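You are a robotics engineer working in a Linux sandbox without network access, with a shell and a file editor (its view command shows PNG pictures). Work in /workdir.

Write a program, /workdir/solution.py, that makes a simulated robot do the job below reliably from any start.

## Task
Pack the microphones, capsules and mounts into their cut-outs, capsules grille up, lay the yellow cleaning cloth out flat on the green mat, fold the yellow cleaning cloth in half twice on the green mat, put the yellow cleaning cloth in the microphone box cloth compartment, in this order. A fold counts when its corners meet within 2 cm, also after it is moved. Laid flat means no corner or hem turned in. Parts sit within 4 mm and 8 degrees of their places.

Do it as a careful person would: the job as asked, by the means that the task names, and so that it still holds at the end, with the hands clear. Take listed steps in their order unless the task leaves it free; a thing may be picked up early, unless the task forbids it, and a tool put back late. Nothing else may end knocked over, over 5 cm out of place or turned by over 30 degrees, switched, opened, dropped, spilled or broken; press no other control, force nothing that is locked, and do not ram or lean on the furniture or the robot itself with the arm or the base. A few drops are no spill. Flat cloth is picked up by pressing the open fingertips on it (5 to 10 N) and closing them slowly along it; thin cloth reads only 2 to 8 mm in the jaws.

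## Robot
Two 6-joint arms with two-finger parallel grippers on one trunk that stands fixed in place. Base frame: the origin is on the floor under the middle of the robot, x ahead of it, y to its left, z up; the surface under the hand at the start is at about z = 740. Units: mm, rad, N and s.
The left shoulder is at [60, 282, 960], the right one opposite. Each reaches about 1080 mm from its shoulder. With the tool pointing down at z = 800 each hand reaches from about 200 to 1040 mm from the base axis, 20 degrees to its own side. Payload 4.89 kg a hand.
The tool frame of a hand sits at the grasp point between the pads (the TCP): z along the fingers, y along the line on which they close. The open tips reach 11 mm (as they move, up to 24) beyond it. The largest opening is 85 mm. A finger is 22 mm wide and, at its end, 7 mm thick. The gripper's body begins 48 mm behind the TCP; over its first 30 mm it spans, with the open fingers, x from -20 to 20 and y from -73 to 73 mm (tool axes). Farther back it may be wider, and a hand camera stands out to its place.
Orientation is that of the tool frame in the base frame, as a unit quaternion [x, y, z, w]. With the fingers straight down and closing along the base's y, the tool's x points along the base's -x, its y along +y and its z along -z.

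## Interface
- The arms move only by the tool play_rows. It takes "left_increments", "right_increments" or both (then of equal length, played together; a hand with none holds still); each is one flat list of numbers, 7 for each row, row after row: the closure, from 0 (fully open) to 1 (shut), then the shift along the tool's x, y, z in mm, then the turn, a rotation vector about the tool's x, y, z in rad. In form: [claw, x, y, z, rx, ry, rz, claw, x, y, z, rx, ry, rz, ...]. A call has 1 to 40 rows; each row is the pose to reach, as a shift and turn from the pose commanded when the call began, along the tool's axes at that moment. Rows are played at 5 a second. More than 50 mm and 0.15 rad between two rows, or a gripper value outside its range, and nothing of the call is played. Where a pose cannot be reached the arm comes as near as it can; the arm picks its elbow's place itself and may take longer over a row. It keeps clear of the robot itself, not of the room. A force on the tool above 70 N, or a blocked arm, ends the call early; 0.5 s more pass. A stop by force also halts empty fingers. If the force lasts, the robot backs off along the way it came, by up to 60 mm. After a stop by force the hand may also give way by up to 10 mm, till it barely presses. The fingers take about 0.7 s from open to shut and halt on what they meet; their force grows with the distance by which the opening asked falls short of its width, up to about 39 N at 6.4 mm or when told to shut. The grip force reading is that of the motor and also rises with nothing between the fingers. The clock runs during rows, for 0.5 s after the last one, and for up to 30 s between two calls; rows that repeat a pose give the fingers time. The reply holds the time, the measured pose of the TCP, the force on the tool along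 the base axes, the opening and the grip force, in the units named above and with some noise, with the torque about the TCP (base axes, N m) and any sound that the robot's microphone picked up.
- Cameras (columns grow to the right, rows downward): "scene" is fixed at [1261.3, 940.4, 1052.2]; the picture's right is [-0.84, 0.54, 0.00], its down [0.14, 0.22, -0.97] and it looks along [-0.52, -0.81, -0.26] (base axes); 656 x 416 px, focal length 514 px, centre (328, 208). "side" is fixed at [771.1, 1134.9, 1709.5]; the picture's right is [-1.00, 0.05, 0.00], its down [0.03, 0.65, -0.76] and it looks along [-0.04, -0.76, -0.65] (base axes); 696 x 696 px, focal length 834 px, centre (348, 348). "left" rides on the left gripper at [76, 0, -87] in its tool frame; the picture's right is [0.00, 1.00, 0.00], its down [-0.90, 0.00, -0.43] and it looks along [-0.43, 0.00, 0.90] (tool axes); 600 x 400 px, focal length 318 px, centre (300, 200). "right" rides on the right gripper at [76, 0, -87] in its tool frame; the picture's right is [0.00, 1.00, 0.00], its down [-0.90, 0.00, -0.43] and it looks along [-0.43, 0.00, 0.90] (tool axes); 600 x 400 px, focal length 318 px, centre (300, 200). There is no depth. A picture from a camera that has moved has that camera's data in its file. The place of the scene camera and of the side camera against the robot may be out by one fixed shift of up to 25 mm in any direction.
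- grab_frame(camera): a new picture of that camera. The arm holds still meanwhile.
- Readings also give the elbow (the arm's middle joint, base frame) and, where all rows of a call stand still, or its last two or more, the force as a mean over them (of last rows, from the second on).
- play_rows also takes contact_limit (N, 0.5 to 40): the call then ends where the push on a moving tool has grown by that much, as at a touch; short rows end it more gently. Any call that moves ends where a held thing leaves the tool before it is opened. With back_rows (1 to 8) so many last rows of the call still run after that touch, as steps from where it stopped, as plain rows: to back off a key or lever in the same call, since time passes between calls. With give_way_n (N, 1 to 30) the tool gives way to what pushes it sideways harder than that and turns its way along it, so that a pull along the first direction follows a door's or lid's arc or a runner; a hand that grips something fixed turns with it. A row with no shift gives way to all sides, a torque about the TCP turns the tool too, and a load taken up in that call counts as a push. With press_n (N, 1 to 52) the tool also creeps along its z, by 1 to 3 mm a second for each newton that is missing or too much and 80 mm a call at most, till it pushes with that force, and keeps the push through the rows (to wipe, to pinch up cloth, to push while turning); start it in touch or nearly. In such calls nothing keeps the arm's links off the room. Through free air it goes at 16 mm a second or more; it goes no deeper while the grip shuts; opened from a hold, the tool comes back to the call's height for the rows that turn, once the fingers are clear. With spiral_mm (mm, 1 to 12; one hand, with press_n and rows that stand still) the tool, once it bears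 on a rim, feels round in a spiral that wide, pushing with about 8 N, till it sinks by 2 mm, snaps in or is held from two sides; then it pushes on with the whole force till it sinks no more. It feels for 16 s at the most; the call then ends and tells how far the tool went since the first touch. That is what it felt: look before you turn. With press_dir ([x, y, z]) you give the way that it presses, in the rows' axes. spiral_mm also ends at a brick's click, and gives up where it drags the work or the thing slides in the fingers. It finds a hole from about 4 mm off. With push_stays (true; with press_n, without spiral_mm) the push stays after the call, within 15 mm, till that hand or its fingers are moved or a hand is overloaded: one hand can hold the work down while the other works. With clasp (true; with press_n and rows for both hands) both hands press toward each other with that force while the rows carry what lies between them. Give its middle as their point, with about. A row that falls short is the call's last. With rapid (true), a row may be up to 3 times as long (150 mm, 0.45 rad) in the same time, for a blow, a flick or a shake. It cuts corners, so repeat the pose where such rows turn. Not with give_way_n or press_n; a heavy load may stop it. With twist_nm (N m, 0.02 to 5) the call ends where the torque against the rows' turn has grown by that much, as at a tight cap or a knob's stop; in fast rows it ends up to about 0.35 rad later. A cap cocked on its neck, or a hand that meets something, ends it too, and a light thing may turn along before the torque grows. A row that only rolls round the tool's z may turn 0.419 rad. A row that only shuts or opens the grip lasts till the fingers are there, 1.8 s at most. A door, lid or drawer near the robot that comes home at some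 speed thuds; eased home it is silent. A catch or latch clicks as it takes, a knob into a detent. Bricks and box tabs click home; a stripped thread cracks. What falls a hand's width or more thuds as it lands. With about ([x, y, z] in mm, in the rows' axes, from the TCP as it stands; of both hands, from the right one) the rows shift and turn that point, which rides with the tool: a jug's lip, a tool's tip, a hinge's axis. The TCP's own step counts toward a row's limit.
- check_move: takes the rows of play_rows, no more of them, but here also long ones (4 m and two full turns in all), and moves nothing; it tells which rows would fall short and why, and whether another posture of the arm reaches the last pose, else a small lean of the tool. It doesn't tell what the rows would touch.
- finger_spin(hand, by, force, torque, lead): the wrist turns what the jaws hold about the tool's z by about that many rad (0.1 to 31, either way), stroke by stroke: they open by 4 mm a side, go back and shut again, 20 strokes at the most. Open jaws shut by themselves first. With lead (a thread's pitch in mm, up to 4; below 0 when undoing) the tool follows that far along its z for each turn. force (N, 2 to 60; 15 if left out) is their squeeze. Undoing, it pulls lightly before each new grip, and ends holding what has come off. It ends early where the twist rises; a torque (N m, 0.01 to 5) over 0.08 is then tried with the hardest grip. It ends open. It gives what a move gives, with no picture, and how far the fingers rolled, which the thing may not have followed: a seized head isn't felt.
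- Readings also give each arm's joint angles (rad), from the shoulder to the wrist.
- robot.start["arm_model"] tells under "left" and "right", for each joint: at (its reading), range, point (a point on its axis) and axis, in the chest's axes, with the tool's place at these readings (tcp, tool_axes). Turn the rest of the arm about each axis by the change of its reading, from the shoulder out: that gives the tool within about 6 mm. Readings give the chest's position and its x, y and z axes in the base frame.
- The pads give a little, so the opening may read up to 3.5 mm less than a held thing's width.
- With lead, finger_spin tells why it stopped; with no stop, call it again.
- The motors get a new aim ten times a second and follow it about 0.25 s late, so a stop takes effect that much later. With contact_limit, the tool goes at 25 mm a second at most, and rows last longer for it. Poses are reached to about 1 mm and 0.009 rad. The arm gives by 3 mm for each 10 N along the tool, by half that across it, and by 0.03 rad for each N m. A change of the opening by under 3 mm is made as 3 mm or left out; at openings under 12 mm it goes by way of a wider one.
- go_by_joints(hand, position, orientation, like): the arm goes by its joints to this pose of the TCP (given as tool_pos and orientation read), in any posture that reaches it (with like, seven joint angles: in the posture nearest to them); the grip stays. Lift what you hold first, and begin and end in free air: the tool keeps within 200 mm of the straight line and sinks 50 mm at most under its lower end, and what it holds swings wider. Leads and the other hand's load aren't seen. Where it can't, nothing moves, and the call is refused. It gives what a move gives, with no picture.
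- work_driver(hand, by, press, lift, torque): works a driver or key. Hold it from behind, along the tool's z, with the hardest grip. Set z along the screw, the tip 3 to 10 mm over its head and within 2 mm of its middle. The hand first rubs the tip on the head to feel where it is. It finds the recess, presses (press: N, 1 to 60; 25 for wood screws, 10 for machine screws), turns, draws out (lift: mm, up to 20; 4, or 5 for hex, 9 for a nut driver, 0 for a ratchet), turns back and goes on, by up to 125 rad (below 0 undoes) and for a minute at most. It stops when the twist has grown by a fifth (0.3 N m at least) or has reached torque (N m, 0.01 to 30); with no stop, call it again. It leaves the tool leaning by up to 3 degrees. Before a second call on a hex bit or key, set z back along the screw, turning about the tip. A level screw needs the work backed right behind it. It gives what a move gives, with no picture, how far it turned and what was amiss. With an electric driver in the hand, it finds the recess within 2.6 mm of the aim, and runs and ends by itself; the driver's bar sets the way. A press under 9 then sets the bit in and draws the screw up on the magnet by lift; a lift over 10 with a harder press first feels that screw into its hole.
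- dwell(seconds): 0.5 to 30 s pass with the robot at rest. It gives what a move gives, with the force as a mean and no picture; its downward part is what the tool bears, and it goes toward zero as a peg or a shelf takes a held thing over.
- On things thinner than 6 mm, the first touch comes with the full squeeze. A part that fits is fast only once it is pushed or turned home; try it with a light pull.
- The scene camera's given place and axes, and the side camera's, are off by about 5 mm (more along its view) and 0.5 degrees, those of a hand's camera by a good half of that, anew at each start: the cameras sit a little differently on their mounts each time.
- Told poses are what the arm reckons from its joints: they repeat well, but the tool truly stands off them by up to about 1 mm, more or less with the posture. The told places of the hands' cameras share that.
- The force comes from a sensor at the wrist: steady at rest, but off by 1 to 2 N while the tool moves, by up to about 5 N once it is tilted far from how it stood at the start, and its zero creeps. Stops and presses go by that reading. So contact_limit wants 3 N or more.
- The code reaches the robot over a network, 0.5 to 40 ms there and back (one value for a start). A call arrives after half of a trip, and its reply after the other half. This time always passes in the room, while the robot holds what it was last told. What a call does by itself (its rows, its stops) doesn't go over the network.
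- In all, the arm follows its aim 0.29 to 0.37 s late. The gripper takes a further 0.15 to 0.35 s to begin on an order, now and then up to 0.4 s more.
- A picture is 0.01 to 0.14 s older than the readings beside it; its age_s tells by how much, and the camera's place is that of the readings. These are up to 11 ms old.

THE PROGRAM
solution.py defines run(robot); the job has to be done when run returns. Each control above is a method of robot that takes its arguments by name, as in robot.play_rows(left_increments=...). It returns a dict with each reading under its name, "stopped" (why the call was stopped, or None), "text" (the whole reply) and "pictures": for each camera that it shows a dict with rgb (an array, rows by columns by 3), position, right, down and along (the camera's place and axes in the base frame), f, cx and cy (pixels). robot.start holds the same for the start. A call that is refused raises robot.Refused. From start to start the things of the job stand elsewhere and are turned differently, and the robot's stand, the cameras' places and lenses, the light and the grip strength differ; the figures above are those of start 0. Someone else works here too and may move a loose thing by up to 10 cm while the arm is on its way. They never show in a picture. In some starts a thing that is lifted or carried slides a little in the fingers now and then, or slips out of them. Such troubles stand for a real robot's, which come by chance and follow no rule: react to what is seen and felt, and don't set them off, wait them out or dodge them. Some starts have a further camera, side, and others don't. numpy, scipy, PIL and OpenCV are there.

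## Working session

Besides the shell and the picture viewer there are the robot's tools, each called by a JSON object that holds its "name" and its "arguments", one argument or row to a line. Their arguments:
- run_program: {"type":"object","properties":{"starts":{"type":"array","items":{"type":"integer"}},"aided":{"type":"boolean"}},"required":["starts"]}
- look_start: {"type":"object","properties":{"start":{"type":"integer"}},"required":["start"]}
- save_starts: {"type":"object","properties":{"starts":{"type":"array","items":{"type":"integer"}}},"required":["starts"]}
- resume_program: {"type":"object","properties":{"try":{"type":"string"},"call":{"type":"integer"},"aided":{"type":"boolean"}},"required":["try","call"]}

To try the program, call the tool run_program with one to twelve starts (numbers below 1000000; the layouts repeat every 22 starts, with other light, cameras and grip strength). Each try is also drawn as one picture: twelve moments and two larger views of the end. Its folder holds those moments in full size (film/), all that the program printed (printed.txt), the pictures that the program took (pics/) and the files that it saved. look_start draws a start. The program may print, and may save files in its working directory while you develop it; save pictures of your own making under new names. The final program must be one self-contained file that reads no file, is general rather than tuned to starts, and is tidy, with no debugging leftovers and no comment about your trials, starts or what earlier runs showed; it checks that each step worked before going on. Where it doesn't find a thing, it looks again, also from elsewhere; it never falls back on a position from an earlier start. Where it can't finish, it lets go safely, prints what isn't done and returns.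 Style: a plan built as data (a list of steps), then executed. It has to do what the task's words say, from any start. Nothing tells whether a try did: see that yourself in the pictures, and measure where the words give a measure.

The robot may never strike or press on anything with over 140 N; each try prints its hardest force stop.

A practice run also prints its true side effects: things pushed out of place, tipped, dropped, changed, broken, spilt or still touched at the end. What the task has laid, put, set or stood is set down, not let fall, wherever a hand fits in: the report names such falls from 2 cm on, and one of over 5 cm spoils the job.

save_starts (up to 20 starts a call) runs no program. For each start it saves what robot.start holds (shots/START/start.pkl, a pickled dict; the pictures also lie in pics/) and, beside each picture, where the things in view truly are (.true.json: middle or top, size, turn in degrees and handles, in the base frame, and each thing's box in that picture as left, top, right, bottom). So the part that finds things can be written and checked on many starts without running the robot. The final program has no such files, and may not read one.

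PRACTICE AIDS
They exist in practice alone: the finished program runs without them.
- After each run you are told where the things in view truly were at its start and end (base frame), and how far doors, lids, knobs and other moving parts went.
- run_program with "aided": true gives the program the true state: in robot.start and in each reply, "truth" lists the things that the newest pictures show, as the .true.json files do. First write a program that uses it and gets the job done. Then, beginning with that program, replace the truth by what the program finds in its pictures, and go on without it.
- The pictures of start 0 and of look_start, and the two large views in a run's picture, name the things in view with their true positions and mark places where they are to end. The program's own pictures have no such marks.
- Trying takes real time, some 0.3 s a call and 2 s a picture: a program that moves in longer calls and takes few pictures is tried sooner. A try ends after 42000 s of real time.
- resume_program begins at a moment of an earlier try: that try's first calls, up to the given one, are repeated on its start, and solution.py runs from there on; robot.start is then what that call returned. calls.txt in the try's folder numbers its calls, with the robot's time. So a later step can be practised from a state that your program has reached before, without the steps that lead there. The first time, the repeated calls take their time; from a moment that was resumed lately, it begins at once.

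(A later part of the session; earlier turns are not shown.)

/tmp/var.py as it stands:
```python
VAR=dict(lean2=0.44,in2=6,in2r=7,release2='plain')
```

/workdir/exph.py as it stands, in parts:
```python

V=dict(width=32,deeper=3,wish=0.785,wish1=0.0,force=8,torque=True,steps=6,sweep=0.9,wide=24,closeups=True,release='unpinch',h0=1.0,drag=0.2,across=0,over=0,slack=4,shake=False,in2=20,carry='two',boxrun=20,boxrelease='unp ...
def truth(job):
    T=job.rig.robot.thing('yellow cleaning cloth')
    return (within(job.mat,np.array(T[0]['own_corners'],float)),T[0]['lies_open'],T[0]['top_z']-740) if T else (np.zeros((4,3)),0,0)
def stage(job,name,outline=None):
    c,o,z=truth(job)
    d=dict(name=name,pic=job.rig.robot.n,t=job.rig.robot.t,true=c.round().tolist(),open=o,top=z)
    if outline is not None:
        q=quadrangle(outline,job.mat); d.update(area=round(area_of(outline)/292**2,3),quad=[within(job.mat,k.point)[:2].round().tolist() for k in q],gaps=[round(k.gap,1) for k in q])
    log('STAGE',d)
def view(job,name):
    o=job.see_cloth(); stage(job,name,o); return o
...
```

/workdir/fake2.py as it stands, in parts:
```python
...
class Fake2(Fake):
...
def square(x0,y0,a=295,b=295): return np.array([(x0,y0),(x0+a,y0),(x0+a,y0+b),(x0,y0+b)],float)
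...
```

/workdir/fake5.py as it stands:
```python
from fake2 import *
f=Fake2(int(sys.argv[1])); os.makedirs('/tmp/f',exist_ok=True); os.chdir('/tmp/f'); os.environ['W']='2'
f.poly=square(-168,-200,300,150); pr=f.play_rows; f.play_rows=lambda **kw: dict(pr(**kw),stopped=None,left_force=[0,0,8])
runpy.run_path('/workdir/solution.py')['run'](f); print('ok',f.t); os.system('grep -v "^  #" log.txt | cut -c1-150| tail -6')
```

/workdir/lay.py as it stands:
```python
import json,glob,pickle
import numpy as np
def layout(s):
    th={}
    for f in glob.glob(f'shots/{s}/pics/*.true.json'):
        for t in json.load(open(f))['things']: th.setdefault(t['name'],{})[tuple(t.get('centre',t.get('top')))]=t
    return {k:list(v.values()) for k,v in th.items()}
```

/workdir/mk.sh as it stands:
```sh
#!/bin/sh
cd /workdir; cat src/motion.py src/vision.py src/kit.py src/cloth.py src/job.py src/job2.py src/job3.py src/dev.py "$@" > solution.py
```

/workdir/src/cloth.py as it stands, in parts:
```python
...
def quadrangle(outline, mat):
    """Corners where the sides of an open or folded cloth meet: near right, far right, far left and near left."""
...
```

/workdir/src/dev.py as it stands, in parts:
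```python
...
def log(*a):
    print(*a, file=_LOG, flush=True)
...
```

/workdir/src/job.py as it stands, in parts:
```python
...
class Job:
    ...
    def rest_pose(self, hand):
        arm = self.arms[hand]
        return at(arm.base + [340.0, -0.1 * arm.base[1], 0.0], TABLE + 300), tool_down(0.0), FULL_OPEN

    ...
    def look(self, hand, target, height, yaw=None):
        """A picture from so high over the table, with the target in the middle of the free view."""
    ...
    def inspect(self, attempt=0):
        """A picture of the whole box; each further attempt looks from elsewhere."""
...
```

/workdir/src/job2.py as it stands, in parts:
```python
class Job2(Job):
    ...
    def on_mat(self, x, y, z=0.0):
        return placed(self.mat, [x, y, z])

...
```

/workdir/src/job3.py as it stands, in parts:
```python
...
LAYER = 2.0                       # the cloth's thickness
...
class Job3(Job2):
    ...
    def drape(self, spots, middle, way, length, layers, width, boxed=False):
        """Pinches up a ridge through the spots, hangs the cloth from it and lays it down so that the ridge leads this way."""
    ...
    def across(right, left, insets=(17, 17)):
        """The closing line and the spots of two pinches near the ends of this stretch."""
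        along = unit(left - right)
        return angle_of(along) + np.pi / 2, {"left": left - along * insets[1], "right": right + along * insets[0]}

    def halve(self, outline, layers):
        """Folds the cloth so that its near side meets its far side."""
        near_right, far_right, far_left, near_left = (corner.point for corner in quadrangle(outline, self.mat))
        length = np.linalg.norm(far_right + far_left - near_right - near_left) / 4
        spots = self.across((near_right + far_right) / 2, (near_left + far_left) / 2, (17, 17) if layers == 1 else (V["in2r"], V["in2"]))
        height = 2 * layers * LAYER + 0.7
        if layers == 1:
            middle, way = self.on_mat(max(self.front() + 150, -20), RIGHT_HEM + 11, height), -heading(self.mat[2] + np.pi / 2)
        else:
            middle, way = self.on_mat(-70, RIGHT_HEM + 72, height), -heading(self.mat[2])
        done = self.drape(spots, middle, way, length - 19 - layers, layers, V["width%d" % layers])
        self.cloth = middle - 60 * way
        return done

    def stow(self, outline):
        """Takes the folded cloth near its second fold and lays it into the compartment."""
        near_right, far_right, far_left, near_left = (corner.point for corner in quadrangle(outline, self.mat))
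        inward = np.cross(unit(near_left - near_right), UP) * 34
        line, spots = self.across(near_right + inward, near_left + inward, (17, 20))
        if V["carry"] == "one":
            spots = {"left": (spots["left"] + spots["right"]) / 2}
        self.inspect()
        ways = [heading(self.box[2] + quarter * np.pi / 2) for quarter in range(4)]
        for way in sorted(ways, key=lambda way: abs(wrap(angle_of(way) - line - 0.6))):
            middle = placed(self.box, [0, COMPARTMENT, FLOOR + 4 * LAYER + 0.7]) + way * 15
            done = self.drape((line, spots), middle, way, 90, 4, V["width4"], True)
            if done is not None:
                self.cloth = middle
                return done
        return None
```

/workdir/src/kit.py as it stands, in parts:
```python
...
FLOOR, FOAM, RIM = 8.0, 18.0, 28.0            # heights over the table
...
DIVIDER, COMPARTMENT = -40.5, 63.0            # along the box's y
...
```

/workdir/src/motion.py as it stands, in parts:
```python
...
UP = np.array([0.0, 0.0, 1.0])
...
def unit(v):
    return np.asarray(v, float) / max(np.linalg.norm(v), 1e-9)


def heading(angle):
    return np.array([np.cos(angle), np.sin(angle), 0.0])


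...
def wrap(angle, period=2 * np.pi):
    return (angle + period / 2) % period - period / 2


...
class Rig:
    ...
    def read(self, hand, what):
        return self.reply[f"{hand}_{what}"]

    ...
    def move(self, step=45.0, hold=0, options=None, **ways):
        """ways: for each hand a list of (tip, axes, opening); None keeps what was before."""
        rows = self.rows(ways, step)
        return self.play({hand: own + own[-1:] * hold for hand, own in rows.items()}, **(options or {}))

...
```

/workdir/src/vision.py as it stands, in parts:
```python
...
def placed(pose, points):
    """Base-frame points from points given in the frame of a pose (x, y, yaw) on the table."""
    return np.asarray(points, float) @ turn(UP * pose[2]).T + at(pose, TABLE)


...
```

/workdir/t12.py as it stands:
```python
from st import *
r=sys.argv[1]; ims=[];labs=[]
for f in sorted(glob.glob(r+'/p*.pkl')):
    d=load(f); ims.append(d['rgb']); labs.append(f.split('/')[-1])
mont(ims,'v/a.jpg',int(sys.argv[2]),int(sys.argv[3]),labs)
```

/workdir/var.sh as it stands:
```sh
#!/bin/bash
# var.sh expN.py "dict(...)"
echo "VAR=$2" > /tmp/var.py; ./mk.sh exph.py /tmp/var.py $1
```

```bash
cd /workdir && cat fake.py | head -40; sed -i 's/left_force=\[0,0,8\])/left_force=[0,0,8],left_grip_force=20,right_grip_force=20)/' fake5.py; python3 fake5.py 1 | tail; grep "^  #" /tmp/f/log.txt | cut -c1-200
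```

```text
"""Offline dry run with a kinematic fake robot whose pictures are warped from a real one: catches crashes and row limit violations."""
import sys,pickle,numpy as np,json,glob,os,runpy,cv2
from scipy.spatial.transform import Rotation as Rot
from lay import layout
import dv
class Refused(Exception): pass
class Fake:
    Refused=Refused
    def __init__(s,n,src,z):
        s.start=pickle.load(open(f'/workdir/shots/{n}/start.pkl','rb')); s.T=[t for v in layout(n).values() for t in v]; s.start['truth']=s.T; s.cur=dict(s.start); s.t=0; s.src=dv.load(src); s.z=z
    def play_rows(s,**kw):
        r=dict(s.cur); r['pictures']={}
        for h in('left','right'):
            if h+'_increments' not in kw: continue
            a=np.array(kw[h+'_increments']).reshape(-1,7); assert len(a)<=40
            p=np.array(r[h+'_tool_pos']); R=Rot.from_quat(r[h+'_orientation'])
            z=np.vstack([np.zeros(7),a])
            assert np.linalg.norm(np.diff(z[:,1:4],axis=0),axis=1).max()<=50*(3 if kw.get('rapid') else 1),'step'
            q=Rot.from_rotvec(z[:,4:]); assert (q[:-1].inv()*q[1:]).magnitude().max()<=.15,'turn'
            r[h+'_tool_pos']=(p+R.apply(a[-1,1:4])).round(2).tolist(); r[h+'_orientation']=list((R*q[-1]).as_quat()); r[h+'_opening']=round(max(float(os.environ.get('W',16.5)),85*(1-a[-1,0])),1)
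        s.t+=len(a)/5+.5; r['time']=round(s.t,1); s.cur=r; return r
    def grab_frame(s,camera):
        p=dict(s.start['pictures'][camera])
        if camera in('left','right'):
            A=Rot.from_quat(s.cur[camera+'_orientation']).as_matrix()
            p.update(position=s.cur[camera+'_tool_pos']+A@[76,0,-87],right=A[:,1],down=A@dv.unit([-.9,0,-.43]),along=A@dv.unit([-.43,0,.9]))
            p['rgb']=dv.sample(s.src['rgb'],dv.project(s.src,dv.on_level(p,np.dstack(np.meshgrid(np.arange(600),np.arange(400))),s.z)))
        return {'pictures':{camera:p},'truth':s.T,'stopped':None}
if __name__=='__main__':
    f=Fake(int(sys.argv[1]),sys.argv[2],float(sys.argv[3])); os.makedirs('/tmp/f',exist_ok=True)
    os.chdir('/tmp/f'); runpy.run_path('/workdir/solution.py')['run'](f); print('ok',f.t)
STAGE {'name': 'fold1', 'pic': 1, 't': 2.5, 'true': [[21.0, 220.0, 1.0], [-30.0, 304.0, 0.0], [-102.0, 421.0, 3.0], [-74.0, 225.0, 2.0]], 'open': 0.29
DRAPE 75 0
TORQUE {'left': (8, 0.0), 'right': (0.0, 0.0)}
PINCH 0 2 {'left': (2.0, 20, 24), 'right': (2.0, 20, 24)}
STAGE {'name': 'fold2', 'pic': 7, 't': 25.2, 'true': [[21.0, 220.0, 1.0], [-30.0, 304.0, 0.0], [-102.0, 421.0, 3.0], [-74.0, 225.0, 2.0]], 'open': 0.2
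SPREADOF 236.48467180770936
ok 27.700000000000003
  #1 t=2.5 n=10 l [734.1, 291.2, 1185.85] F[0, 0, 8] o85.0 g20 r [400.0, -377.91, 1064.0] F[0.0, 0.0, 0.0] o85.0 g20
  #2 pic p001 left [[1017, 489, 741], [1040, 585, 740], [1072, 719, 743], [953, 560, 742]] 0.29 792.0
  #3 t=7.0 n=20 l [796.22, 321.76, 769.41] F[0, 0, 8] o44.0 g20 r [695.59, 222.43, 769.41] F[0.0, 0.0, 0.0] o44.0 g20
  #4 t=8.5 n=5 l [796.22, 321.76, 769.41] F[0, 0, 8] o44.0 g20 r [695.59, 222.43, 769.41] F[0.0, 0.0, 0.0] o44.0 g20
  #5 t=10.8 n=9 l [796.22, 321.76, 769.41] F[0, 0, 8] o2.0 g20 r [695.59, 222.43, 769.41] F[0.0, 0.0, 0.0] o2.0 g20
  #6 t=11.9 n=3 l [796.22, 321.76, 781.41] F[0, 0, 8] o2.0 g20 r [695.59, 222.43, 781.41] F[0.0, 0.0, 0.0] o2.0 g20
  #7 pic p002 left [[1017, 489, 741], [1040, 585, 740], [1072, 719, 743], [953, 560, 742]] 0.29 792.0
  #8 t=14.8 n=12 l [900.82, 218.9, 926.54] F[0, 0, 8] o2.0 g20 r [804.47, 118.01, 925.96] F[0.0, 0.0, 0.0] o2.0 g20
  #9 pic p003 scene [[1017, 489, 741], [1040, 585, 740], [1072, 719, 743], [953, 560, 742]] 0.29 792.0
  #10 t=17.9 n=13 l [761.59, 362.98, 775.09] F[0, 0, 8] o2.0 g20 r [659.48, 260.87, 775.08] F[0.0, 0.0, 0.0] o2.0 g20
  #11 pic p004 left [[1017, 489, 741], [1040, 585, 740], [1072, 719, 743], [953, 560, 742]] 0.29 792.0
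  #12 t=19.2 n=4 l [752.4, 372.17, 774.98] F[0, 0, 8] o26.0 g20 r [650.29, 270.06, 774.97] F[0.0, 0.0, 0.0] o26.0 g20
  #13 t=20.7 n=5 l [752.4, 372.17, 844.98] F[0, 0, 8] o26.0 g20 r [650.29, 270.06, 844.97] F[0.0, 0.0, 0.0] o26.0 g20
  #14 pic p005 left [[1017, 489, 741], [1040, 585, 740], [1072, 719, 743], [953, 560, 742]] 0.29 792.0
  #15 pic p006 right [[1017, 489, 741], [1040, 585, 740], [1072, 719, 743], [953, 560, 742]] 0.29 792.0
  #16 t=25.2 n=20 l [739.76, 282.7, 1185.86] F[0, 0, 8] o85.0 g20 r [400.0, -377.92, 1064.0] F[0.0, 0.0, 0.0] o85.0 g20
  #17 pic p007 left [[1017, 489, 741], [1040, 585, 740], [1072, 719, 743], [953, 560, 742]] 0.29 792.0
  #18 t=27.7 n=10 l [772.04, 245.17, 905.85] F[0, 0, 8] o85.0 g20
  #19 pic p008 left [[1017, 489, 741], [1040, 585, 740], [1072, 719, 743], [953, 560, 742]] 0.29 792.0
```

{"name": "resume_program", "arguments": {
  "try": "018_start1",
  "call": 174,
  "aided": true
}}

```text
start 1: the program ran to its end; ended at 380 s after 19 calls; force stops 0; side effects: none; picture: runs/022_start1/film.png
truly, at the start (base frame, mm): microphone box middle [725.0, 58.0, 754.0], turned -124.0 degrees; pencil microphone middle [788.0, 46.0, 758.0], turned -30.0 degrees; microphone capsule middle [730.0, -39.0, 762.0], turned 56.0 degrees; swivel mount middle [762.0, 100.0, 764.0], turned -38.0 degrees; pencil microphone middle [830.0, 9.0, 758.0], turned -37.0 degrees; microphone capsule middle [778.0, -71.0, 762.0], turned 56.0 degrees; swivel mount middle [715.0, 29.0, 764.0], turned -31.0 degrees; yellow cleaning cloth middle [1033.0, 603.0, 757.0], its own corners [[1017.0, 489.0, 741.0], [1040.0, 585.0, 740.0], [1072.0, 719.0, 743.0], [953.0, 560.0, 742.0]], 29% lying open; green mat top [845.0, 350.0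, 740.0], turned -135.0 degrees; microphone box cloth compartment top [777.0, 23.0, 748.0], turned -124.0 degrees; red jack plug middle [661.0, -234.0, 747.0], turned -135.0 degrees; blue jack plug middle [637.0, -258.0, 747.0], turned -135.0 degrees; red jack plug middle [687.0, -209.0, 747.0], turned -135.0 degrees; blue jack plug middle [612.0, -284.0, 747.0], turned -135.0 degrees; red jack lead middle [592.0, -140.0, 743.0]; blue jack lead middle [543.0, -189.0, 743.0]
truly, at the end (base frame, mm): microphone box middle [607.0, 68.0, 754.0], turned -134.0 degrees; pencil microphone middle [546.0, 190.0, 758.0], turned -44.0 degrees; microphone capsule middle [483.0, 124.0, 762.0], turned 44.0 degrees; swivel mount middle [492.0, 52.0, 764.0], turned -135.0 degrees; pencil microphone middle [583.0, 155.0, 759.0], turned -44.0 degrees; microphone capsule middle [518.0, 89.0, 762.0], turned 43.0 degrees; swivel mount middle [448.0, 94.0, 764.0], turned -135.0 degrees; yellow cleaning cloth middle [753.0, 275.0, 743.0], its own corners [[853.0, 272.0, 754.0], [842.0, 291.0, 741.0], [852.0, 274.0, 741.0], [852.0, 270.0, 748.0]], 26% lying open; green mat top [845.0, 350.0, 740.0], turned -135.0 degrees; microphone box cloth compartment top [653.0, 24.0, 748.0], turned -134.0 degrees; blue jack plug middle [612.0, -284.0, 747.0], turned -135.0 degrees; blue jack lead middle [543.0, -189.0, 743.0]; blue jack plug middle [637.0, -258.0, 747.0], turned -135.0 degrees; red jack plug middle [661.0, -234.0, 747.0], turned -135.0 degrees; red jack lead middle [592.0, -140.0, 743.0]
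```

```bash
cd /workdir; R=$(ls -d runs/* | tail -1); echo $R; cat $R/log.txt | cut -c1-200; python3 t12.py $R 3 600
```

```text
runs/022_start1
VAR {'lean2': 0.44, 'in2': 6, 'in2r': 7, 'release2': 'plain'}
  #1 t=344.1 n=4 l [733.9, 291.1, 1186.6] F[-0.1, -0.6, 0.1] o85.1 g0.1
  #2 pic p001 left [[897, 218, 755], [696, 425, 748], [688, 429, 741], [895, 219, 747]] 0.52 755.0
STAGE {'name': 'fold1', 'pic': 1, 't': 344.1, 'true': [[128.0, -57.0, 15.0], [-160.0, -52.0, 8.0], [-169.0, -55.0, 1.0], [126.0, -57.0, 7.0]], 'open': 0.52, 'top': 15.0, 'area': 0.529, 'quad': [[-169.
DRAPE 75 1
  #3 t=349.1 n=20 l [794.7, 323.1, 768.8] F[0.1, -0.6, 0.1] o44.2 g0.1 r [693.0, 224.8, 770.0] F[0.3, 0.2, -0.4] o44.5 g0.0
  #4 t=350.7 n=5 l [793.7, 322.0, 765.8] F[0.0, 1.1, 8.5] o44.5 g1.1 r [696.3, 228.6, 765.4] F[-0.8, -1.6, 8.9] o44.8 g1.2
TORQUE {'left': (8.5, -0.043), 'right': (8.9, -0.061)}
  #5 t=360.2 n=9 l [795.8, 321.8, 768.1] F[-1.8, -0.1, 8.6] o3.2 g33.7 r [693.6, 223.7, 767.9] F[-0.2, 1.2, 9.4] o6.7 g5.5
  #6 t=362.1 n=3 l [794.3, 321.3, 775.6] F[-0.2, -0.7, -0.2] o2.9 g34.2 r [693.0, 222.0, 774.1] F[0.7, 0.3, -0.2] o2.6 g33.4
PINCH 0 2 {'left': (2.9, 34.2, 24), 'right': (2.6, 33.4, 24)}
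  #7 pic p002 left [[885, 228, 755], [713, 407, 751], [706, 415, 741], [883, 229, 748]] 0.46 769.0
  #8 t=365.4 n=12 l [900.9, 218.8, 928.5] F[0.0, -0.1, 0.0] o2.9 g33.5 r [805.4, 115.7, 926.9] F[0.5, 0.3, -1.0] o2.6 g33.8
  #9 pic p003 scene [[914, 200, 773], [892, 233, 781], [897, 229, 769], [908, 201, 770]] 0.06 919.0
  #10 t=368.9 n=14 l [761.0, 363.0, 774.4] F[-0.6, -1.5, 0.2] o2.9 g34.4 r [660.1, 262.0, 775.2] F[1.2, 0.6, 0.1] o2.6 g33.8
  #11 pic p004 left [[853, 269, 755], [842, 288, 741], [853, 271, 741], [852, 267, 749]] 0.24 768.0
  #12 t=370.4 n=4 l [752.4, 372.6, 774.7] F[-0.1, 0.0, 0.1] o25.6 g0.1 r [650.5, 270.3, 775.1] F[0.2, -0.3, 0.4] o26.2 g0.2
  #13 t=372.1 n=5 l [751.6, 372.2, 844.4] F[-0.1, -0.5, -0.2] o25.6 g0.1 r [650.4, 270.1, 844.7] F[0.8, -0.4, -0.6] o26.2 g0.0
  #14 pic p005 left [[853, 272, 754], [842, 291, 741], [852, 274, 741], [852, 270, 748]] 0.26 757.0
  #15 pic p006 right [[853, 272, 754], [842, 291, 741], [852, 274, 741], [852, 270, 748]] 0.26 757.0
  #16 t=376.9 n=20 l [737.5, 282.4, 1185.2] F[0.4, -0.1, 0.1] o84.8 g0.0 r [396.8, -377.1, 1060.8] F[0.1, -1.0, 0.2] o85.1 g0.1
  #17 pic p007 left [[853, 272, 754], [842, 291, 741], [852, 274, 741], [852, 270, 748]] 0.26 757.0
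STAGE {'name': 'fold2', 'pic': 7, 't': 376.9, 'true': [[59.0, -49.0, 14.0], [38.0, -44.0, 1.0], [57.0, -49.0, 1.0], [60.0, -52.0, 8.0]], 'open': 0.26, 'top': 17.0, 'area': 0.273, 'quad': [[-85.0, -198
  #18 t=379.8 n=10 l [779.6, 242.8, 906.0] F[-0.3, 0.0, 0.2] o84.8 g0.0
  #19 pic p008 left [[853, 272, 754], [842, 291, 741], [852, 274, 741], [852, 270, 748]] 0.26 757.0
SPREADOF 23.259406699226016
```

View /workdir/v/a.jpg

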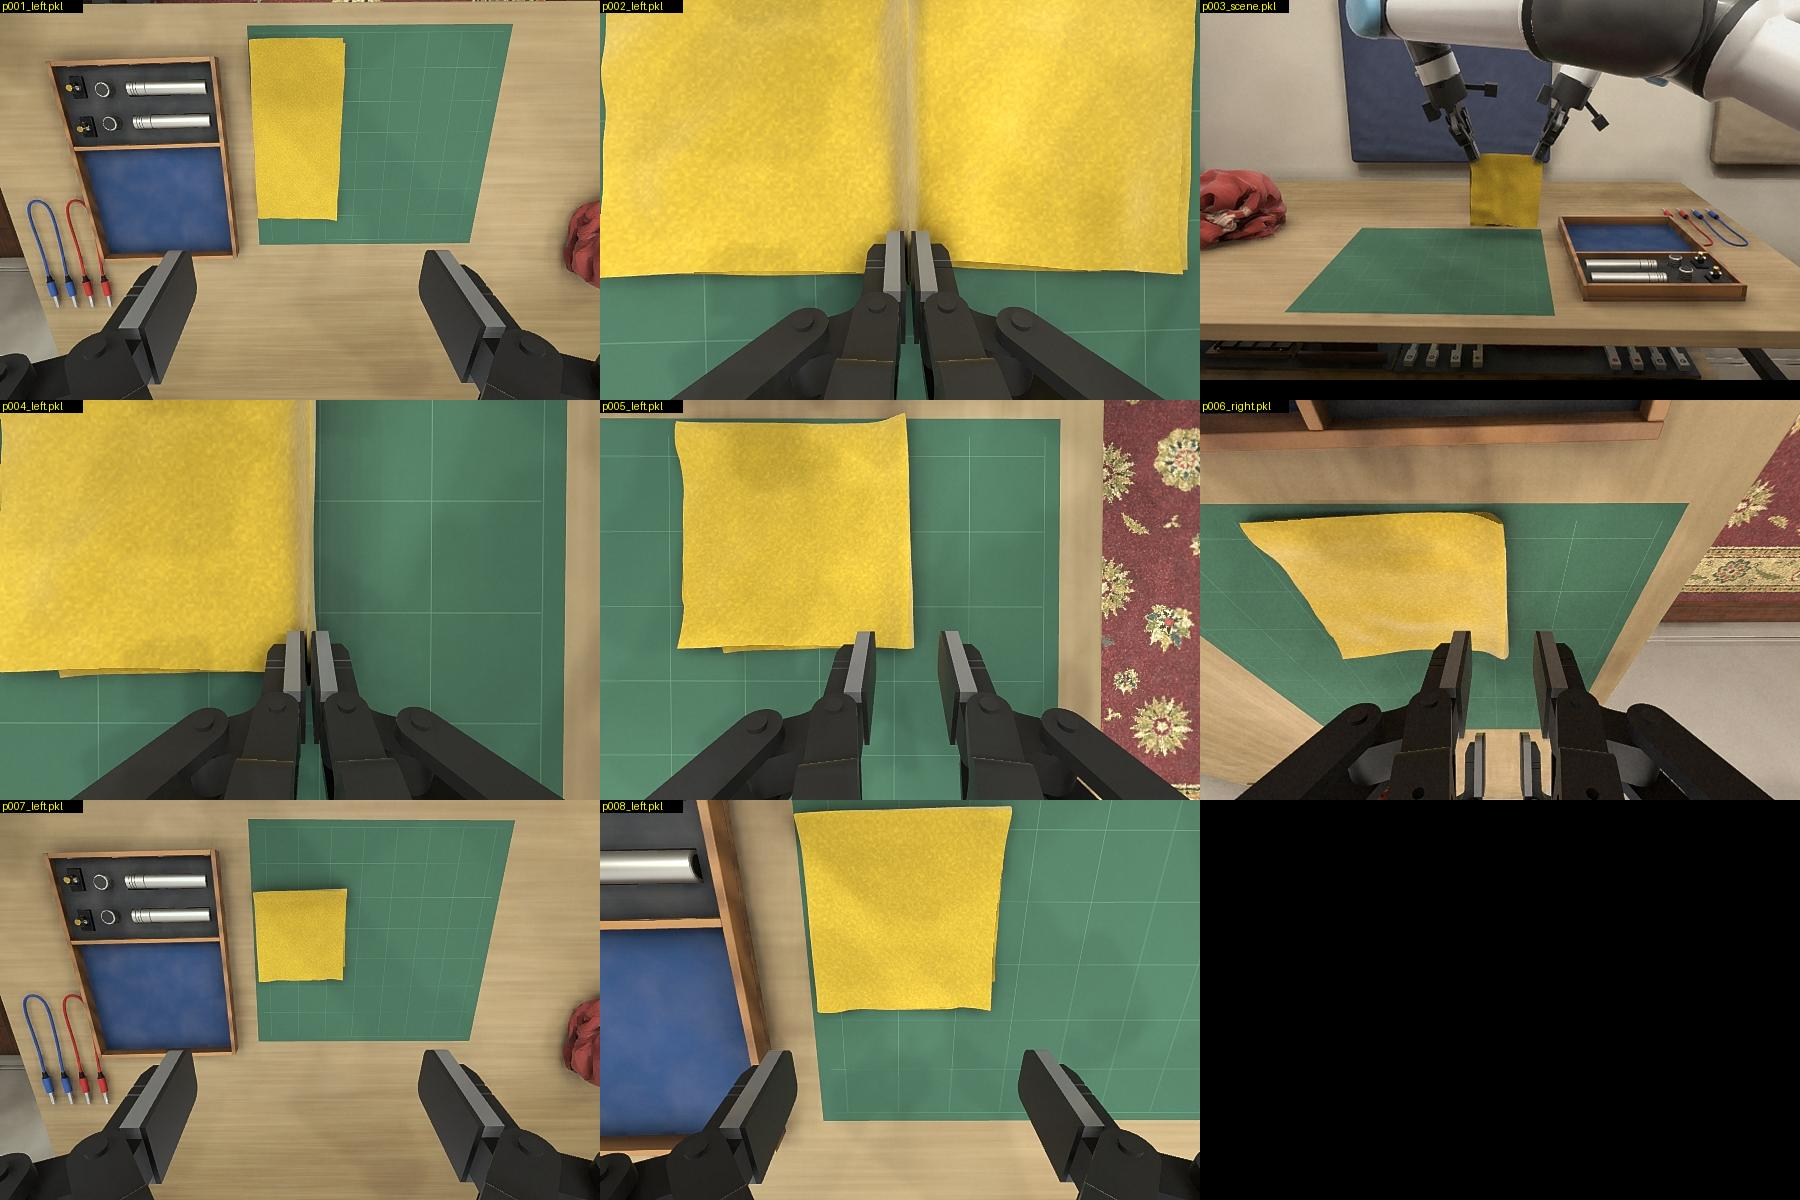

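```bash
cd /workdir
grep -h "'fold1'" runs/018_start*/log.txt | cut -c1-330
python3 - <<'E'
s=open('src/job3.py').read()
s=s.replace('''        spots = self.across((near_right + far_right) / 2, (near_left + far_left) / 2,''','''        shift = unit(far_right + far_left - near_right - near_left) * V["shift%d" % layers]
        spots = self.across((near_right + far_right) / 2 + shift, (near_left + far_left) / 2 + shift,''')
a=s.index("    def stow(self")
s=s[:a]+'''    def stow(self, outline):
        """Takes the folded cloth by its second fold and draws it over the rim into the compartment."""
        near_right, far_right, far_left, near_left = (corner.point for corner in quadrangle(outline, self.mat))
        length = np.linalg.norm(far_right + far_left - near_right - near_left) / 2 - V["bite"]
        inward = np.cross(unit(near_left - near_right), UP) * (V["bite"] - V["width4"] / 2)
        line, spots = self.across(near_right + inward, near_left + inward, V["in4"])
        self.inspect()
        for quarter in sorted(range(4), key=lambda quarter: abs(wrap(self.box[2] + quarter * np.pi / 2 - line - 0.7)) + (0, 0.9, 0, 0.6)[quarter]):
            way = heading(self.box[2] + quarter * np.pi / 2)
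            middle = placed(self.box, [0, COMPARTMENT, FLOOR + 4 * LAYER + 0.7]) + way * (length - V["bite"]) / 2
            done = self.drape((line, spots), middle, way, length + 2, 4, V["width4"], True)
            if done is not None:
                self.cloth = middle
                return done
        return None
'''
open('src/job3.py','w').write(s)
s=open('exph.py').read()
s=s.replace("lean2=0.,lean4=0.,taut=1.5,release2='sweep')","lean2=0.44,lean4=0.16,taut=1.5,release2='plain',shift1=0,shift2=3,bite=24,in4=(15,15))").replace("in2=20","in2=6").replace("in2r=17","in2r=7").replace("boxrun=20,boxrelease='unpinch'","boxrun=85,boxrelease='sweep'")
open('exph.py','w').write(s)
E
cat > exp16.py <<'E'
def spreadof(job):
    c=truth(job)[0][:,:2]; return np.linalg.norm(c[:,None]-c,axis=2).max()
def main(robot):
    job=Job3(robot); job.errors['left']=np.r_[-3.3,0.2,2.5,np.radians([-0.25,0.2,0.26])]; job.mat=np.r_[846.3,348.7,np.radians(-45)]; job.box=np.r_[607,68,np.radians(-134)]
    job.cloth=job.on_mat(-20,-120); V.update(VAR); log('VAR',VAR)
    o=view(job,'fold1'); job.halve(o,2); o=view(job,'fold2'); log('SPREADOF',spreadof(job))
    log('STOW',job.stow(o)); job.rig.move(right=[job.rest_pose('right')]); job.look('left',job.cloth,300,job.mat[2]); stage(job,'stowed'); log('SPREADOF',spreadof(job))
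E
./var.sh exp16.py "dict()"; cat src/job.py
```

```text
STAGE {'name': 'fold1', 'pic': 49, 't': 342.6, 'true': [[128.0, -56.0, 15.0], [-160.0, -53.0, 8.0], [-169.0, -56.0, 1.0], [126.0, -57.0, 7.0]], 'open': 0.52, 'top': 15.0, 'area': 0.53, 'quad': [[-168.0, -200.0], [132.0, -201.0], [135.0, -53.0], [-169.0, -49.0]], 'gaps': [3.1, 2.0, 0.4, 6.6]}
STAGE {'name': 'fold1', 'pic': 65, 't': 574.6, 'true': [[-189.0, -97.0, 1.0], [-133.0, -112.0, 1.0], [118.0, -55.0, 1.0], [98.0, -52.0, 12.0]], 'open': 0.5, 'top': 16.0, 'area': 0.515, 'quad': [[-169.0, -221.0], [127.0, -197.0], [121.0, -43.0], [-190.0, -87.0]], 'gaps': [1.4, -0.7, 13.8, 7.8]}
STAGE {'name': 'fold1', 'pic': 65, 't': 603.2, 'true': [[-162.0, -52.0, 5.0], [-159.0, -55.0, 3.0], [130.0, -52.0, 7.0], [129.0, -52.0, 8.0]], 'open': 0.51, 'top': 9.0, 'area': 0.53, 'quad': [[-171.0, -200.0], [134.0, -197.0], [134.0, -46.0], [-164.0, -51.0]], 'gaps': [4.1, 0.7, 4.4, 2.0]}
STAGE {'name': 'fold1', 'pic': 71, 't': 550.0, 'true': [[129.0, -53.0, 1.0], [124.0, -50.0, 1.0], [-167.0, -53.0, 3.0], [-163.0, -55.0, 1.0]], 'open': 0.49, 'top': 14.0, 'area': 0.529, 'quad': [[-172.0, -198.0], [129.0, -197.0], [128.0, -46.0], [-174.0, -48.0]], 'gaps': [1.8, -1.0, 5.3, 6.7]}
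STAGE {'name': 'fold1', 'pic': 56, 't': 438.8, 'true': [[125.0, -51.0, 8.0], [-164.0, -53.0, 2.0], [-167.0, -55.0, 1.0], [121.0, -53.0, 1.0]], 'open': 0.5, 'top': 10.0, 'area': 0.532, 'quad': [[-171.0, -200.0], [133.0, -199.0], [130.0, -48.0], [-168.0, -48.0]], 'gaps': [2.5, 1.9, 3.0, 5.2]}


# ---------------------------------------------------------------- the job

GRIP_HEIGHT = {"microphone": 8.0, "capsule": 13.0, "mount": 15.5}     # fingertips over the part's underside
GRIP_WIDTH = {"microphone": 20.0, "capsule": 21.0, "mount": 12.0}
HOVER, CARRY = 78.0, 46.0                     # over the table: the open fingertips, a carried part
PROBES = [(0, 0), (1, 0), (-1, 0), (0, 1), (0, -1), (1, 1), (-1, -1), (1, -1), (-1, 1), (2, 0), (-2, 0), (0, 2), (0, -2)]


class Job:
    def __init__(self, robot):
        self.rig = Rig(robot)
        self.arms = self.rig.arms
        self.errors = {}
        self.box = None
        self.packed = set()
        self.outline = box_outline()

    # ------------------------------------------------------------ looking

    def rest_pose(self, hand):
        arm = self.arms[hand]
        return at(arm.base + [340.0, -0.1 * arm.base[1], 0.0], TABLE + 300), tool_down(0.0), FULL_OPEN

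    def go(self, hand, tip, axes, opening=FULL_OPEN):
        """Through free air to this pose, while the other hand goes to rest."""
        ways = {}
        for name, arm in self.arms.items():
            goal = (tip, axes, opening) if name == hand else self.rest_pose(name)
            if name != hand and np.linalg.norm(goal[0] - arm.tip) < 10:
                continue
            over = min(max(goal[0][2], arm.tip[2]), TABLE + 110)
            ways[name] = [(at(arm.tip, max(over, arm.tip[2])),), goal]
        self.must(self.rig.move(hold=2, **ways))
        self.arms[hand].sync(self.rig.reply)

    def must(self, stopped):
        if stopped:
            raise Halt(stopped)

    def picture(self, hand):
        picture = dict(self.rig.picture(hand), opening=self.arms[hand].opening)
        return remounted(picture, self.errors.get(hand, np.zeros(6)))

    def look(self, hand, target, height, yaw=None):
        """A picture from so high over the table, with the target in the middle of the free view."""
        arm = self.arms[hand]
        bearing = arm.bearing(at(target, 0))
        views = []
        for lean, lower in itertools.product(np.arange(-0.3, 0.61, 0.03), (0, 40, 80, 120, 200)):
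            axes = turn(np.cross(heading(bearing), UP) * lean) @ tool_down(bearing if yaw is None else yaw, -0.1)
            ray = axes @ unit([-0.215, 0.0, 1.0])
            tip = at(target, TABLE) + ray * max(height - lower, 200) / ray[2] - axes @ [76.0, 0.0, -87.0 - TIP]
            views.append((abs(lean) + lower / 250 + 9 * (not arm.reaches(tip, axes, 8.0)), tip, axes))
        _, tip, axes = min(views, key=lambda view: view[0])
        self.go(hand, tip, axes)
        return self.picture(hand)

    def scan(self):
        """Pictures of the table from high up near the robot, one after the other."""
        for hand, yaw, lean in [("left", -0.4, 0.15), ("right", 0.3, 0.15), ("left", 0.4, 0.15),
                                ("right", -0.4, 0.15), ("left", -1.2, -0.2), ("left", 1.2, -0.2)]:
            self.go(hand, at(self.arms[hand].base * [1, 0.55, 1] + [440.0, 0, 0], TABLE + 430), tool_down(yaw, lean))
            yield self.picture(hand)

    def nearer_hand(self, point):
        return min(HANDS, key=lambda hand: np.linalg.norm((point[:2] - self.arms[hand].base[:2])) - 120 * (hand == "left"))

    def locate_box(self):
        for picture in self.scan():
            rough = find_box(picture, [650, 0], 600)
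            if rough is None:
                continue
            near = self.look(self.nearer_hand(rough), rough, 400)
            rough = find_box(near, rough, 150)
            if rough is not None:
                self.box, share, _ = fit_outline([near], self.outline, rough, (8, 4, 2))
                log("box", self.box, share)
                if share > 0.6:
                    return near
        raise Halt("the box is not to be seen")

    def calibrate(self, hand):
        """Finds how the hand's camera truly sits, from views of the box with the hand turned and shifted."""
        arm = self.arms[hand]
        for _ in range(3):
            spot = placed(self.box, [0, -70, HOVER])
            ahead = heading(arm.bearing(spot))
            while arm.posture(spot, tool_down(0.0))[0] > arm.LONGEST - 25:
                spot = spot - 10 * ahead
            aside, pictures = 80 * np.cross(UP, ahead), []
            for shift, yaw in [(0, -1.7), (aside + 60 * UP, 0), (0, 0), (60 * UP - aside, 0), (0, 1.7)]:
                self.go(hand, spot + shift, tool_down(angle_of(ahead) + yaw))
                pictures.append(self.picture(hand))
            box, share, error = fit_outline(pictures, self.outline, self.box, (14, 7, 3, 2), True)
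            log("calib", hand, box[:2], np.degrees(box[2]).round(2), round(share, 2), error[:3], np.degrees(error[3:]).round(2).tolist())
            if share > 0.7:
                self.box, self.errors[hand] = box, error
                return
            self.locate_box()
        raise Halt("the views of the box do not agree")

    def track_box(self, picture):
        """Updates the box's pose; False if the picture does not show it where it was."""
        box, share, _ = fit_outline([picture], self.outline, self.box, (5, 3, 2))
        log("track", (box - self.box)[:2], np.degrees(box[2] - self.box[2]).round(2), round(share, 2))
        if share > 0.4:
            self.box = box
        return share > 0.4

    def inspect(self, attempt=0):
        """A picture of the whole box; each further attempt looks from elsewhere."""
        hand = min(self.errors, key=lambda name: np.linalg.norm(self.arms[name].base[:2] - self.box[:2]))
        bearing = self.arms[hand].bearing(at(self.box, 0))
        yaw = bearing + wrap(self.box[2] - bearing, np.pi) + (0.0, 1.2, -1.2)[attempt % 3]
        picture = self.look(hand, self.box, 340 + 60 * (attempt % 2), yaw)
        if not self.track_box(picture):
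            self.locate_box()
            picture = self.look(hand, self.box, 340, yaw)
            self.track_box(picture)
        return picture

    # ------------------------------------------------------------ packing

    def plan_grasp(self, part, goal, others):
        """Hand, tool yaw at the part, tool yaw at the goal, and lean."""
        if part.kind == "capsule":
            yaws = np.radians(np.arange(0, 360, 15))
            pairs = [(yaw, yaw + more) for yaw in yaws for more in (0.0, 0.5, -0.5, 1.0, -1.0)]
        else:
            pairs = [(part.pose[2] + first, goal[2] + second) for first in (0, np.pi) for second in (0, np.pi)]
        best, least = None, np.inf
        for hand, arm in self.arms.items():
            tips = at(part.pose, TABLE + 16), at(goal, TABLE + 16)
            for yaws in pairs:
                for lean in sorted(np.arange(-0.5, 0.51, 0.05), key=abs):
                    if all(arm.reaches(tip + UP * rise, tool_down(yaw, lean), 6.0)
                           for tip, yaw in zip(tips, yaws) for rise in (0, 60)):
                        rolls = [arm.posture(tip, tool_down(yaw, lean))[1] for tip, yaw in zip(tips, yaws)]
                        cost = (6 * abs(lean) + 0.5 * abs(rolls[1] - rolls[0]) + 0.1 * np.abs(rolls).sum()
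                                + 0.8 * (hand not in self.errors) + 0.1 * (hand == "right")
                                + 0.5 * max(0.0, 8.0 - self.finger_room(part, yaws[0], others)))
                        if cost < least:
                            best, least = (hand, *yaws, lean), cost
                        break
        if best is None:
            raise Halt(f"the {part.kind} is out of reach")
        return best

    def finger_room(self, part, yaw, others):
        """The gap that is left beside the fingers when they touch the part."""
        width = GRIP_WIDTH[part.kind] / 2 + 7.0
        corners = placed(np.r_[part.pose[:2], yaw], [(x, y, 0) for x in (-11, 0, 11) for y in (-width, width)])
        gaps = [clearance(corners, other.pose, np.divide(SIZES[other.kind][:2], 2)).min() for other in others]
        if part.level + GRIP_HEIGHT[part.kind] < RIM + 2:
            x, y, _ = within(self.box, corners).T
            walls = abs(clearance(corners, self.box, np.add(INNER_HALF, 3))) - 3
            gaps += [walls.min(), np.where(abs(x) < INNER_HALF[0], abs(y - DIVIDER) - 3, np.inf).min()]
        return min(gaps, default=np.inf)

    def cut_out(self, kind, index):
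        x, y, yaw = CUT_OUTS[kind][index]
        return np.r_[placed(self.box, [x, y, 0])[:2], self.box[2] + yaw]

    def seated(self, picture, kind, index):
        """Whether the picture shows the part's top just where it is when the part sits in this cut-out."""
        goal = self.cut_out(kind, index)
        pose, share, _ = fit_outline([picture], top_outline(kind, FLOOR), goal, (4, 3, 2))
        marks = {"microphone": [(x, 0) for x in range(-40, 41, 10)], "mount": [(0, 0), (2, 0), (-2, 0)],
                 "capsule": [9.6 * heading(angle)[:2] for angle in np.arange(12) * np.pi / 6]}[kind]
        top = placed(pose, [[(*mark, FLOOR + SIZES[kind][2]) for mark in marks]])
        foam = placed(self.box, [[(x, -103.5, FOAM) for x in range(-100, 101, 10)]])
        red = picture["rgb"][..., 0].astype(np.float32)
        pixels = project(picture, foam)
        glow = np.median(sample(red, project(picture, top))) / np.median(sample(red, pixels)[in_sight(picture, pixels)])
        log("seated?", kind, index, (pose - goal)[:2], round(share, 2), round(glow, 2))
        return np.linalg.norm((pose - goal)[:2]) < 2.5 and share > 0.55 and glow > 1.2

    def pack(self, kind, index):
        for attempt in range(8):
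            parts = find_parts(self.inspect(attempt), self.box)
            goal = self.cut_out(kind, index)
            packed = [self.cut_out(kind, other) for name, other in self.packed if name == kind]
            loose = [part for part in parts if part.kind == kind
                     and all(np.linalg.norm(part.pose[:2] - pose[:2]) > 8 for pose in packed)]
            if not loose:
                continue
            part = min(loose, key=lambda part: np.linalg.norm(part.pose[:2] - goal[:2]))
            if self.transfer(part, index, [other for other in parts if other is not part]):
                self.packed.add((kind, index))
                return
        raise Halt(f"the {kind} did not go into its cut-out")

    def transfer(self, part, index, others):
        """One try at bringing the part into its cut-out; tells whether it sits there."""
        kind, rig = part.kind, self.rig
        for _ in range(3):
            hand, yaw, last_yaw, lean = self.plan_grasp(part, self.cut_out(kind, index), others)
            if hand not in self.errors:
                self.calibrate(hand)
            arm, planned = self.arms[hand], part
            self.go(hand, at(part.pose, TABLE + HOVER + part.level - FLOOR), tool_down(yaw, lean))
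            picture = self.picture(hand)
            if not self.track_box(picture):
                return False
            if np.linalg.norm(part.pose[:2] - self.cut_out(kind, index)[:2]) < 6 and self.seated(picture, kind, index):
                return True
            near = [seen for seen in find_parts(picture, self.box)
                    if seen.kind == kind and np.linalg.norm(seen.pose[:2] - part.pose[:2]) < 15]
            if not near:
                return False
            part = near[0]
            twist = 0.0 if kind == "capsule" else wrap(part.pose[2] - planned.pose[2], np.pi)
            if abs(twist) < 0.15:
                break
        last_yaw -= self.box[2]
        grip = GRIP_HEIGHT[kind] + 11 * abs(np.sin(lean))
        spare = np.clip(2 * self.finger_room(part, yaw + twist, others) - 4, 6, 16)
        tip, axes = at(part.pose, TABLE + part.level + grip), tool_down(yaw + twist, lean)
        log("grasp", kind, hand, np.degrees([yaw, twist, lean]), spare, within(self.box, tip))
        self.must(rig.move(step=8, hold=1, **{hand: [(at(tip, TABLE + part.level + 40), axes, GRIP_WIDTH[kind] + spare)]}))
        arm.sync(rig.reply)
        stopped = rig.move(hold=1, options={"contact_limit": 5}, **{hand: [(tip, axes)]})
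        if not stopped:
            rig.move(**{hand: [(None, None, 0.0)]})
            arm.sync(rig.reply)
        if stopped or abs(rig.read(hand, "opening") - GRIP_WIDTH[kind]) > 4:
            self.let_go(hand, GRIP_WIDTH[kind] + spare)
            return False
        ahead = heading(yaw + twist) @ at(arm.tip - at(part.pose, 0), 0)
        grip = arm.tip[2] - TABLE - part.level
        goal = at(self.cut_out(kind, index), TABLE + CARRY + grip)
        last_axes = tool_down(last_yaw + self.box[2], lean)
        stopped = rig.move(step=22, hold=2, **{hand: [(at(arm.tip, goal[2]),), (goal, last_axes)]})
        if rig.read(hand, "opening") < GRIP_WIDTH[kind] - 5:
            log("lost it")
            self.let_go(hand, 30.0)
            return False
        if not stopped and self.track_box(self.picture(hand)):
            goal = at(self.cut_out(kind, index), TABLE + FLOOR + grip) + ahead * heading(last_yaw + self.box[2])
            if self.insert(hand, goal, tool_down(last_yaw + self.box[2], lean), max(0.0, FOAM - FLOOR + 0.5 - GRIP_HEIGHT[kind])):
                self.let_go(hand, GRIP_WIDTH[kind] + 9)
                self.go(hand, at(goal, TABLE + HOVER), arm.axes)
                picture = self.picture(hand)
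                return self.track_box(picture) and self.seated(picture, kind, index)
        log("put back")
        self.must(rig.move(step=22, **{hand: [(at(arm.tip, TABLE + CARRY + grip),), (at(tip, TABLE + CARRY + grip), axes)]}))
        rig.move(step=3, options={"contact_limit": 4}, **{hand: [(tip,)]})
        self.let_go(hand, GRIP_WIDTH[kind] + spare)
        return False

    def insert(self, hand, tip, axes, shy):
        """Lowers the held part into its cut-out, feeling round for it; tells whether it went in."""
        arm, depth = self.arms[hand], FOAM - FLOOR
        if self.rig.move(step=10, hold=2, options={"contact_limit": 5}, **{hand: [(tip + UP * (depth + 4), axes)]}):
            log("early touch", arm.tip - tip)
        else:
            arm.sync(self.rig.reply)
        for x, y in PROBES:
            goal = tip + 0.9 * (x * unit(at(axes[:, 0], 0)) + y * axes[:, 1])
            if x or y:
                self.rig.move(hold=1, **{hand: [(arm.tip + UP * 2.5,), (at(goal, arm.tip[2] + 2.5), axes)]})
            self.rig.move(step=1.2, options={"contact_limit": 3.5},
                          **{hand: [(at(goal, arm.tip[2] - 0.5), axes), (goal + UP * shy,)]})
            log("probe", x, y, np.array(self.rig.read(hand, "tool_pos")) + TIP * axes[:, 2] - tip, self.rig.read(hand, "ft_torque"))
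            if arm.tip[2] - tip[2] < depth - 3.5:
                return True
        return False

    def let_go(self, hand, opening):
        arm = self.arms[hand]
        self.rig.move(**{hand: [(None, None, opening)]})
        self.rig.move(step=15, **{hand: [(at(arm.tip, max(arm.tip[2], TABLE + 55)),)]})
```

```bash
cd /workdir && cat > fake5.py <<'E'
from fake2 import *
f=Fake2(int(sys.argv[1])); os.makedirs('/tmp/f',exist_ok=True); os.chdir('/tmp/f'); os.environ['W']='2.9'
f.poly=square(-168,-200,300,150); pr=f.play_rows; f.play_rows=lambda **kw: dict(pr(**kw),stopped=None,left_force=[0,0,8],left_grip_force=20,right_grip_force=20)
G={}; exec(compile(open('/workdir/solution.py').read(),'/workdir/solution.py','exec'),G); J=G['Job3']
J.track_box=lambda j,p:True; h=J.halve
def h2(j,*a): r=h(j,*a); f.poly=square(-88,-198,148,150); return r
J.halve=h2
G['run'](f); print('ok',f.t); os.system('grep -v "^  #" log.txt | cut -c1-150| tail -12')
E
python3 fake5.py 1; tail -12 /tmp/f/log.txt | cut -c1-170; sed -i 's/^def main(robot):/def main(robot):/' exp16.py
```

```text
STAGE {'name': 'fold1', 'pic': 1, 't': 2.5, 'true': [[21.0, 220.0, 1.0], [-30.0, 304.0, 0.0], [-102.0, 421.0, 3.0], [-74.0, 225.0, 2.0]], 'open': 0.29
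DRAPE 75 0
TORQUE {'left': (8, 0.0), 'right': (0.0, 0.0)}
PINCH 0 2 {'left': (2.9, 20, 24), 'right': (2.9, 20, 24)}
STAGE {'name': 'fold2', 'pic': 5, 't': 25.2, 'true': [[21.0, 220.0, 1.0], [-30.0, 304.0, 0.0], [-102.0, 421.0, 3.0], [-74.0, 225.0, 2.0]], 'open': 0.2
SPREADOF 236.48467180770936
DRAPE 85 91
TORQUE {'left': (8, 0.0), 'right': (0.0, 0.0)}
PINCH 0 4 {'left': (2.9, 20, 9), 'right': (2.9, 20, 9)}
STOW True
STAGE {'name': 'stowed', 'pic': 10, 't': 55.6, 'true': [[21.0, 220.0, 1.0], [-30.0, 304.0, 0.0], [-102.0, 421.0, 3.0], [-74.0, 225.0, 2.0]], 'open': 0
SPREADOF 236.48467180770936
ok 55.599999999999994
  #22 pic p007 left [[1017, 489, 741], [1040, 585, 740], [1072, 719, 743], [953, 560, 742]] 0.29 792.0
  #23 t=43.8 n=19 l [724.31, 179.5, 964.78] F[0, 0, 8] o2.9 g20 r [802.27, 99.69, 964.65] F[0.0, 0.0, 0.0] o2.9 g20
  #24 pic p008 scene [[1017, 489, 741], [1040, 585, 740], [1072, 719, 743], [953, 560, 742]] 0.29 792.0
  #25 t=47.1 n=14 l [575.69, 27.76, 782.12] F[0, 0, 8] o2.9 g20 r [658.51, -52.22, 782.13] F[0.0, 0.0, 0.0] o2.9 g20
  #26 pic p009 left [[1017, 489, 741], [1040, 585, 740], [1072, 719, 743], [953, 560, 742]] 0.29 792.0
  #27 t=50.0 n=12 l [548.18, -0.73, 857.4] F[0, 0, 8] o16.0 g20 r [631.0, -80.71, 857.41] F[0.0, 0.0, 0.0] o16.0 g20
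STOW True
  #28 t=53.9 n=17 r [400.0, -377.92, 1064.0] F[0.0, 0.0, 0.0] o85.0 g20
  #29 t=55.6 n=6 l [640.62, -35.75, 945.84] F[0, 0, 8] o85.0 g20
  #30 pic p010 left [[1017, 489, 741], [1040, 585, 740], [1072, 719, 743], [953, 560, 742]] 0.29 792.0
STAGE {'name': 'stowed', 'pic': 10, 't': 55.6, 'true': [[21.0, 220.0, 1.0], [-30.0, 304.0, 0.0], [-102.0, 421.0, 3.0], [-74.0, 225.0, 2.0]], 'open': 0.29, 'top': 52.0}
SPREADOF 236.48467180770936
```

{"name": "resume_program", "arguments": {
  "try": "018_start1",
  "call": 174,
  "aided": true
}}

```text
start 1: the program ran to its end; ended at 408 s after 30 calls; force stops 0; side effects: none; picture: runs/023_start1/film.png
truly, at the start (base frame, mm): microphone box middle [725.0, 58.0, 754.0], turned -124.0 degrees; pencil microphone middle [788.0, 46.0, 758.0], turned -30.0 degrees; microphone capsule middle [730.0, -39.0, 762.0], turned 56.0 degrees; swivel mount middle [762.0, 100.0, 764.0], turned -38.0 degrees; pencil microphone middle [830.0, 9.0, 758.0], turned -37.0 degrees; microphone capsule middle [778.0, -71.0, 762.0], turned 56.0 degrees; swivel mount middle [715.0, 29.0, 764.0], turned -31.0 degrees; yellow cleaning cloth middle [1033.0, 603.0, 757.0], its own corners [[1017.0, 489.0, 741.0], [1040.0, 585.0, 740.0], [1072.0, 719.0, 743.0], [953.0, 560.0, 742.0]], 29% lying open; green mat top [845.0, 350.0, 740.0], turned -135.0 degrees; microphone box cloth compartment top [777.0, 23.0, 748.0], turned -124.0 degrees; red jack plug middle [661.0, -234.0, 747.0], turned -135.0 degrees; blue jack plug middle [637.0, -258.0, 747.0], turned -135.0 degrees; red jack plug middle [687.0, -209.0, 747.0], turned -135.0 degrees; blue jack plug middle [612.0, -284.0, 747.0], turned -135.0 degrees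; red jack lead middle [592.0, -140.0, 743.0]; blue jack lead middle [543.0, -189.0, 743.0]
truly, at the end (base frame, mm): microphone box middle [605.0, 65.0, 754.0], turned -134.0 degrees; pencil microphone middle [546.0, 188.0, 758.0], turned -45.0 degrees; microphone capsule middle [481.0, 122.0, 762.0], turned 44.0 degrees; swivel mount middle [490.0, 51.0, 764.0], turned -135.0 degrees; pencil microphone middle [582.0, 152.0, 759.0], turned 135.0 degrees; microphone capsule middle [517.0, 87.0, 762.0], turned 43.0 degrees; swivel mount middle [447.0, 92.0, 764.0], turned -135.0 degrees; yellow cleaning cloth middle [661.0, 9.0, 754.0], its own corners [[635.0, 112.0, 749.0], [626.0, 105.0, 749.0], [735.0, 86.0, 749.0], [726.0, 85.0, 765.0]], 30% lying open; green mat top [845.0, 350.0, 740.0], turned -135.0 degrees; microphone box cloth compartment top [650.0, 21.0, 748.0], turned -134.0 degrees; red jack lead middle [592.0, -140.0, 743.0]; red jack plug middle [687.0, -209.0, 747.0], turned -135.0 degrees; blue jack lead middle [543.0, -189.0, 743.0]; red jack plug middle [661.0, -234.0, 747.0], turned -135.0 degrees; blue jack plug middle [637.0, -258.0, 747.0], turned -135.0 degrees; blue jack plug middle [612.0, -284.0, 747.0], turned -135.0 degrees
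```

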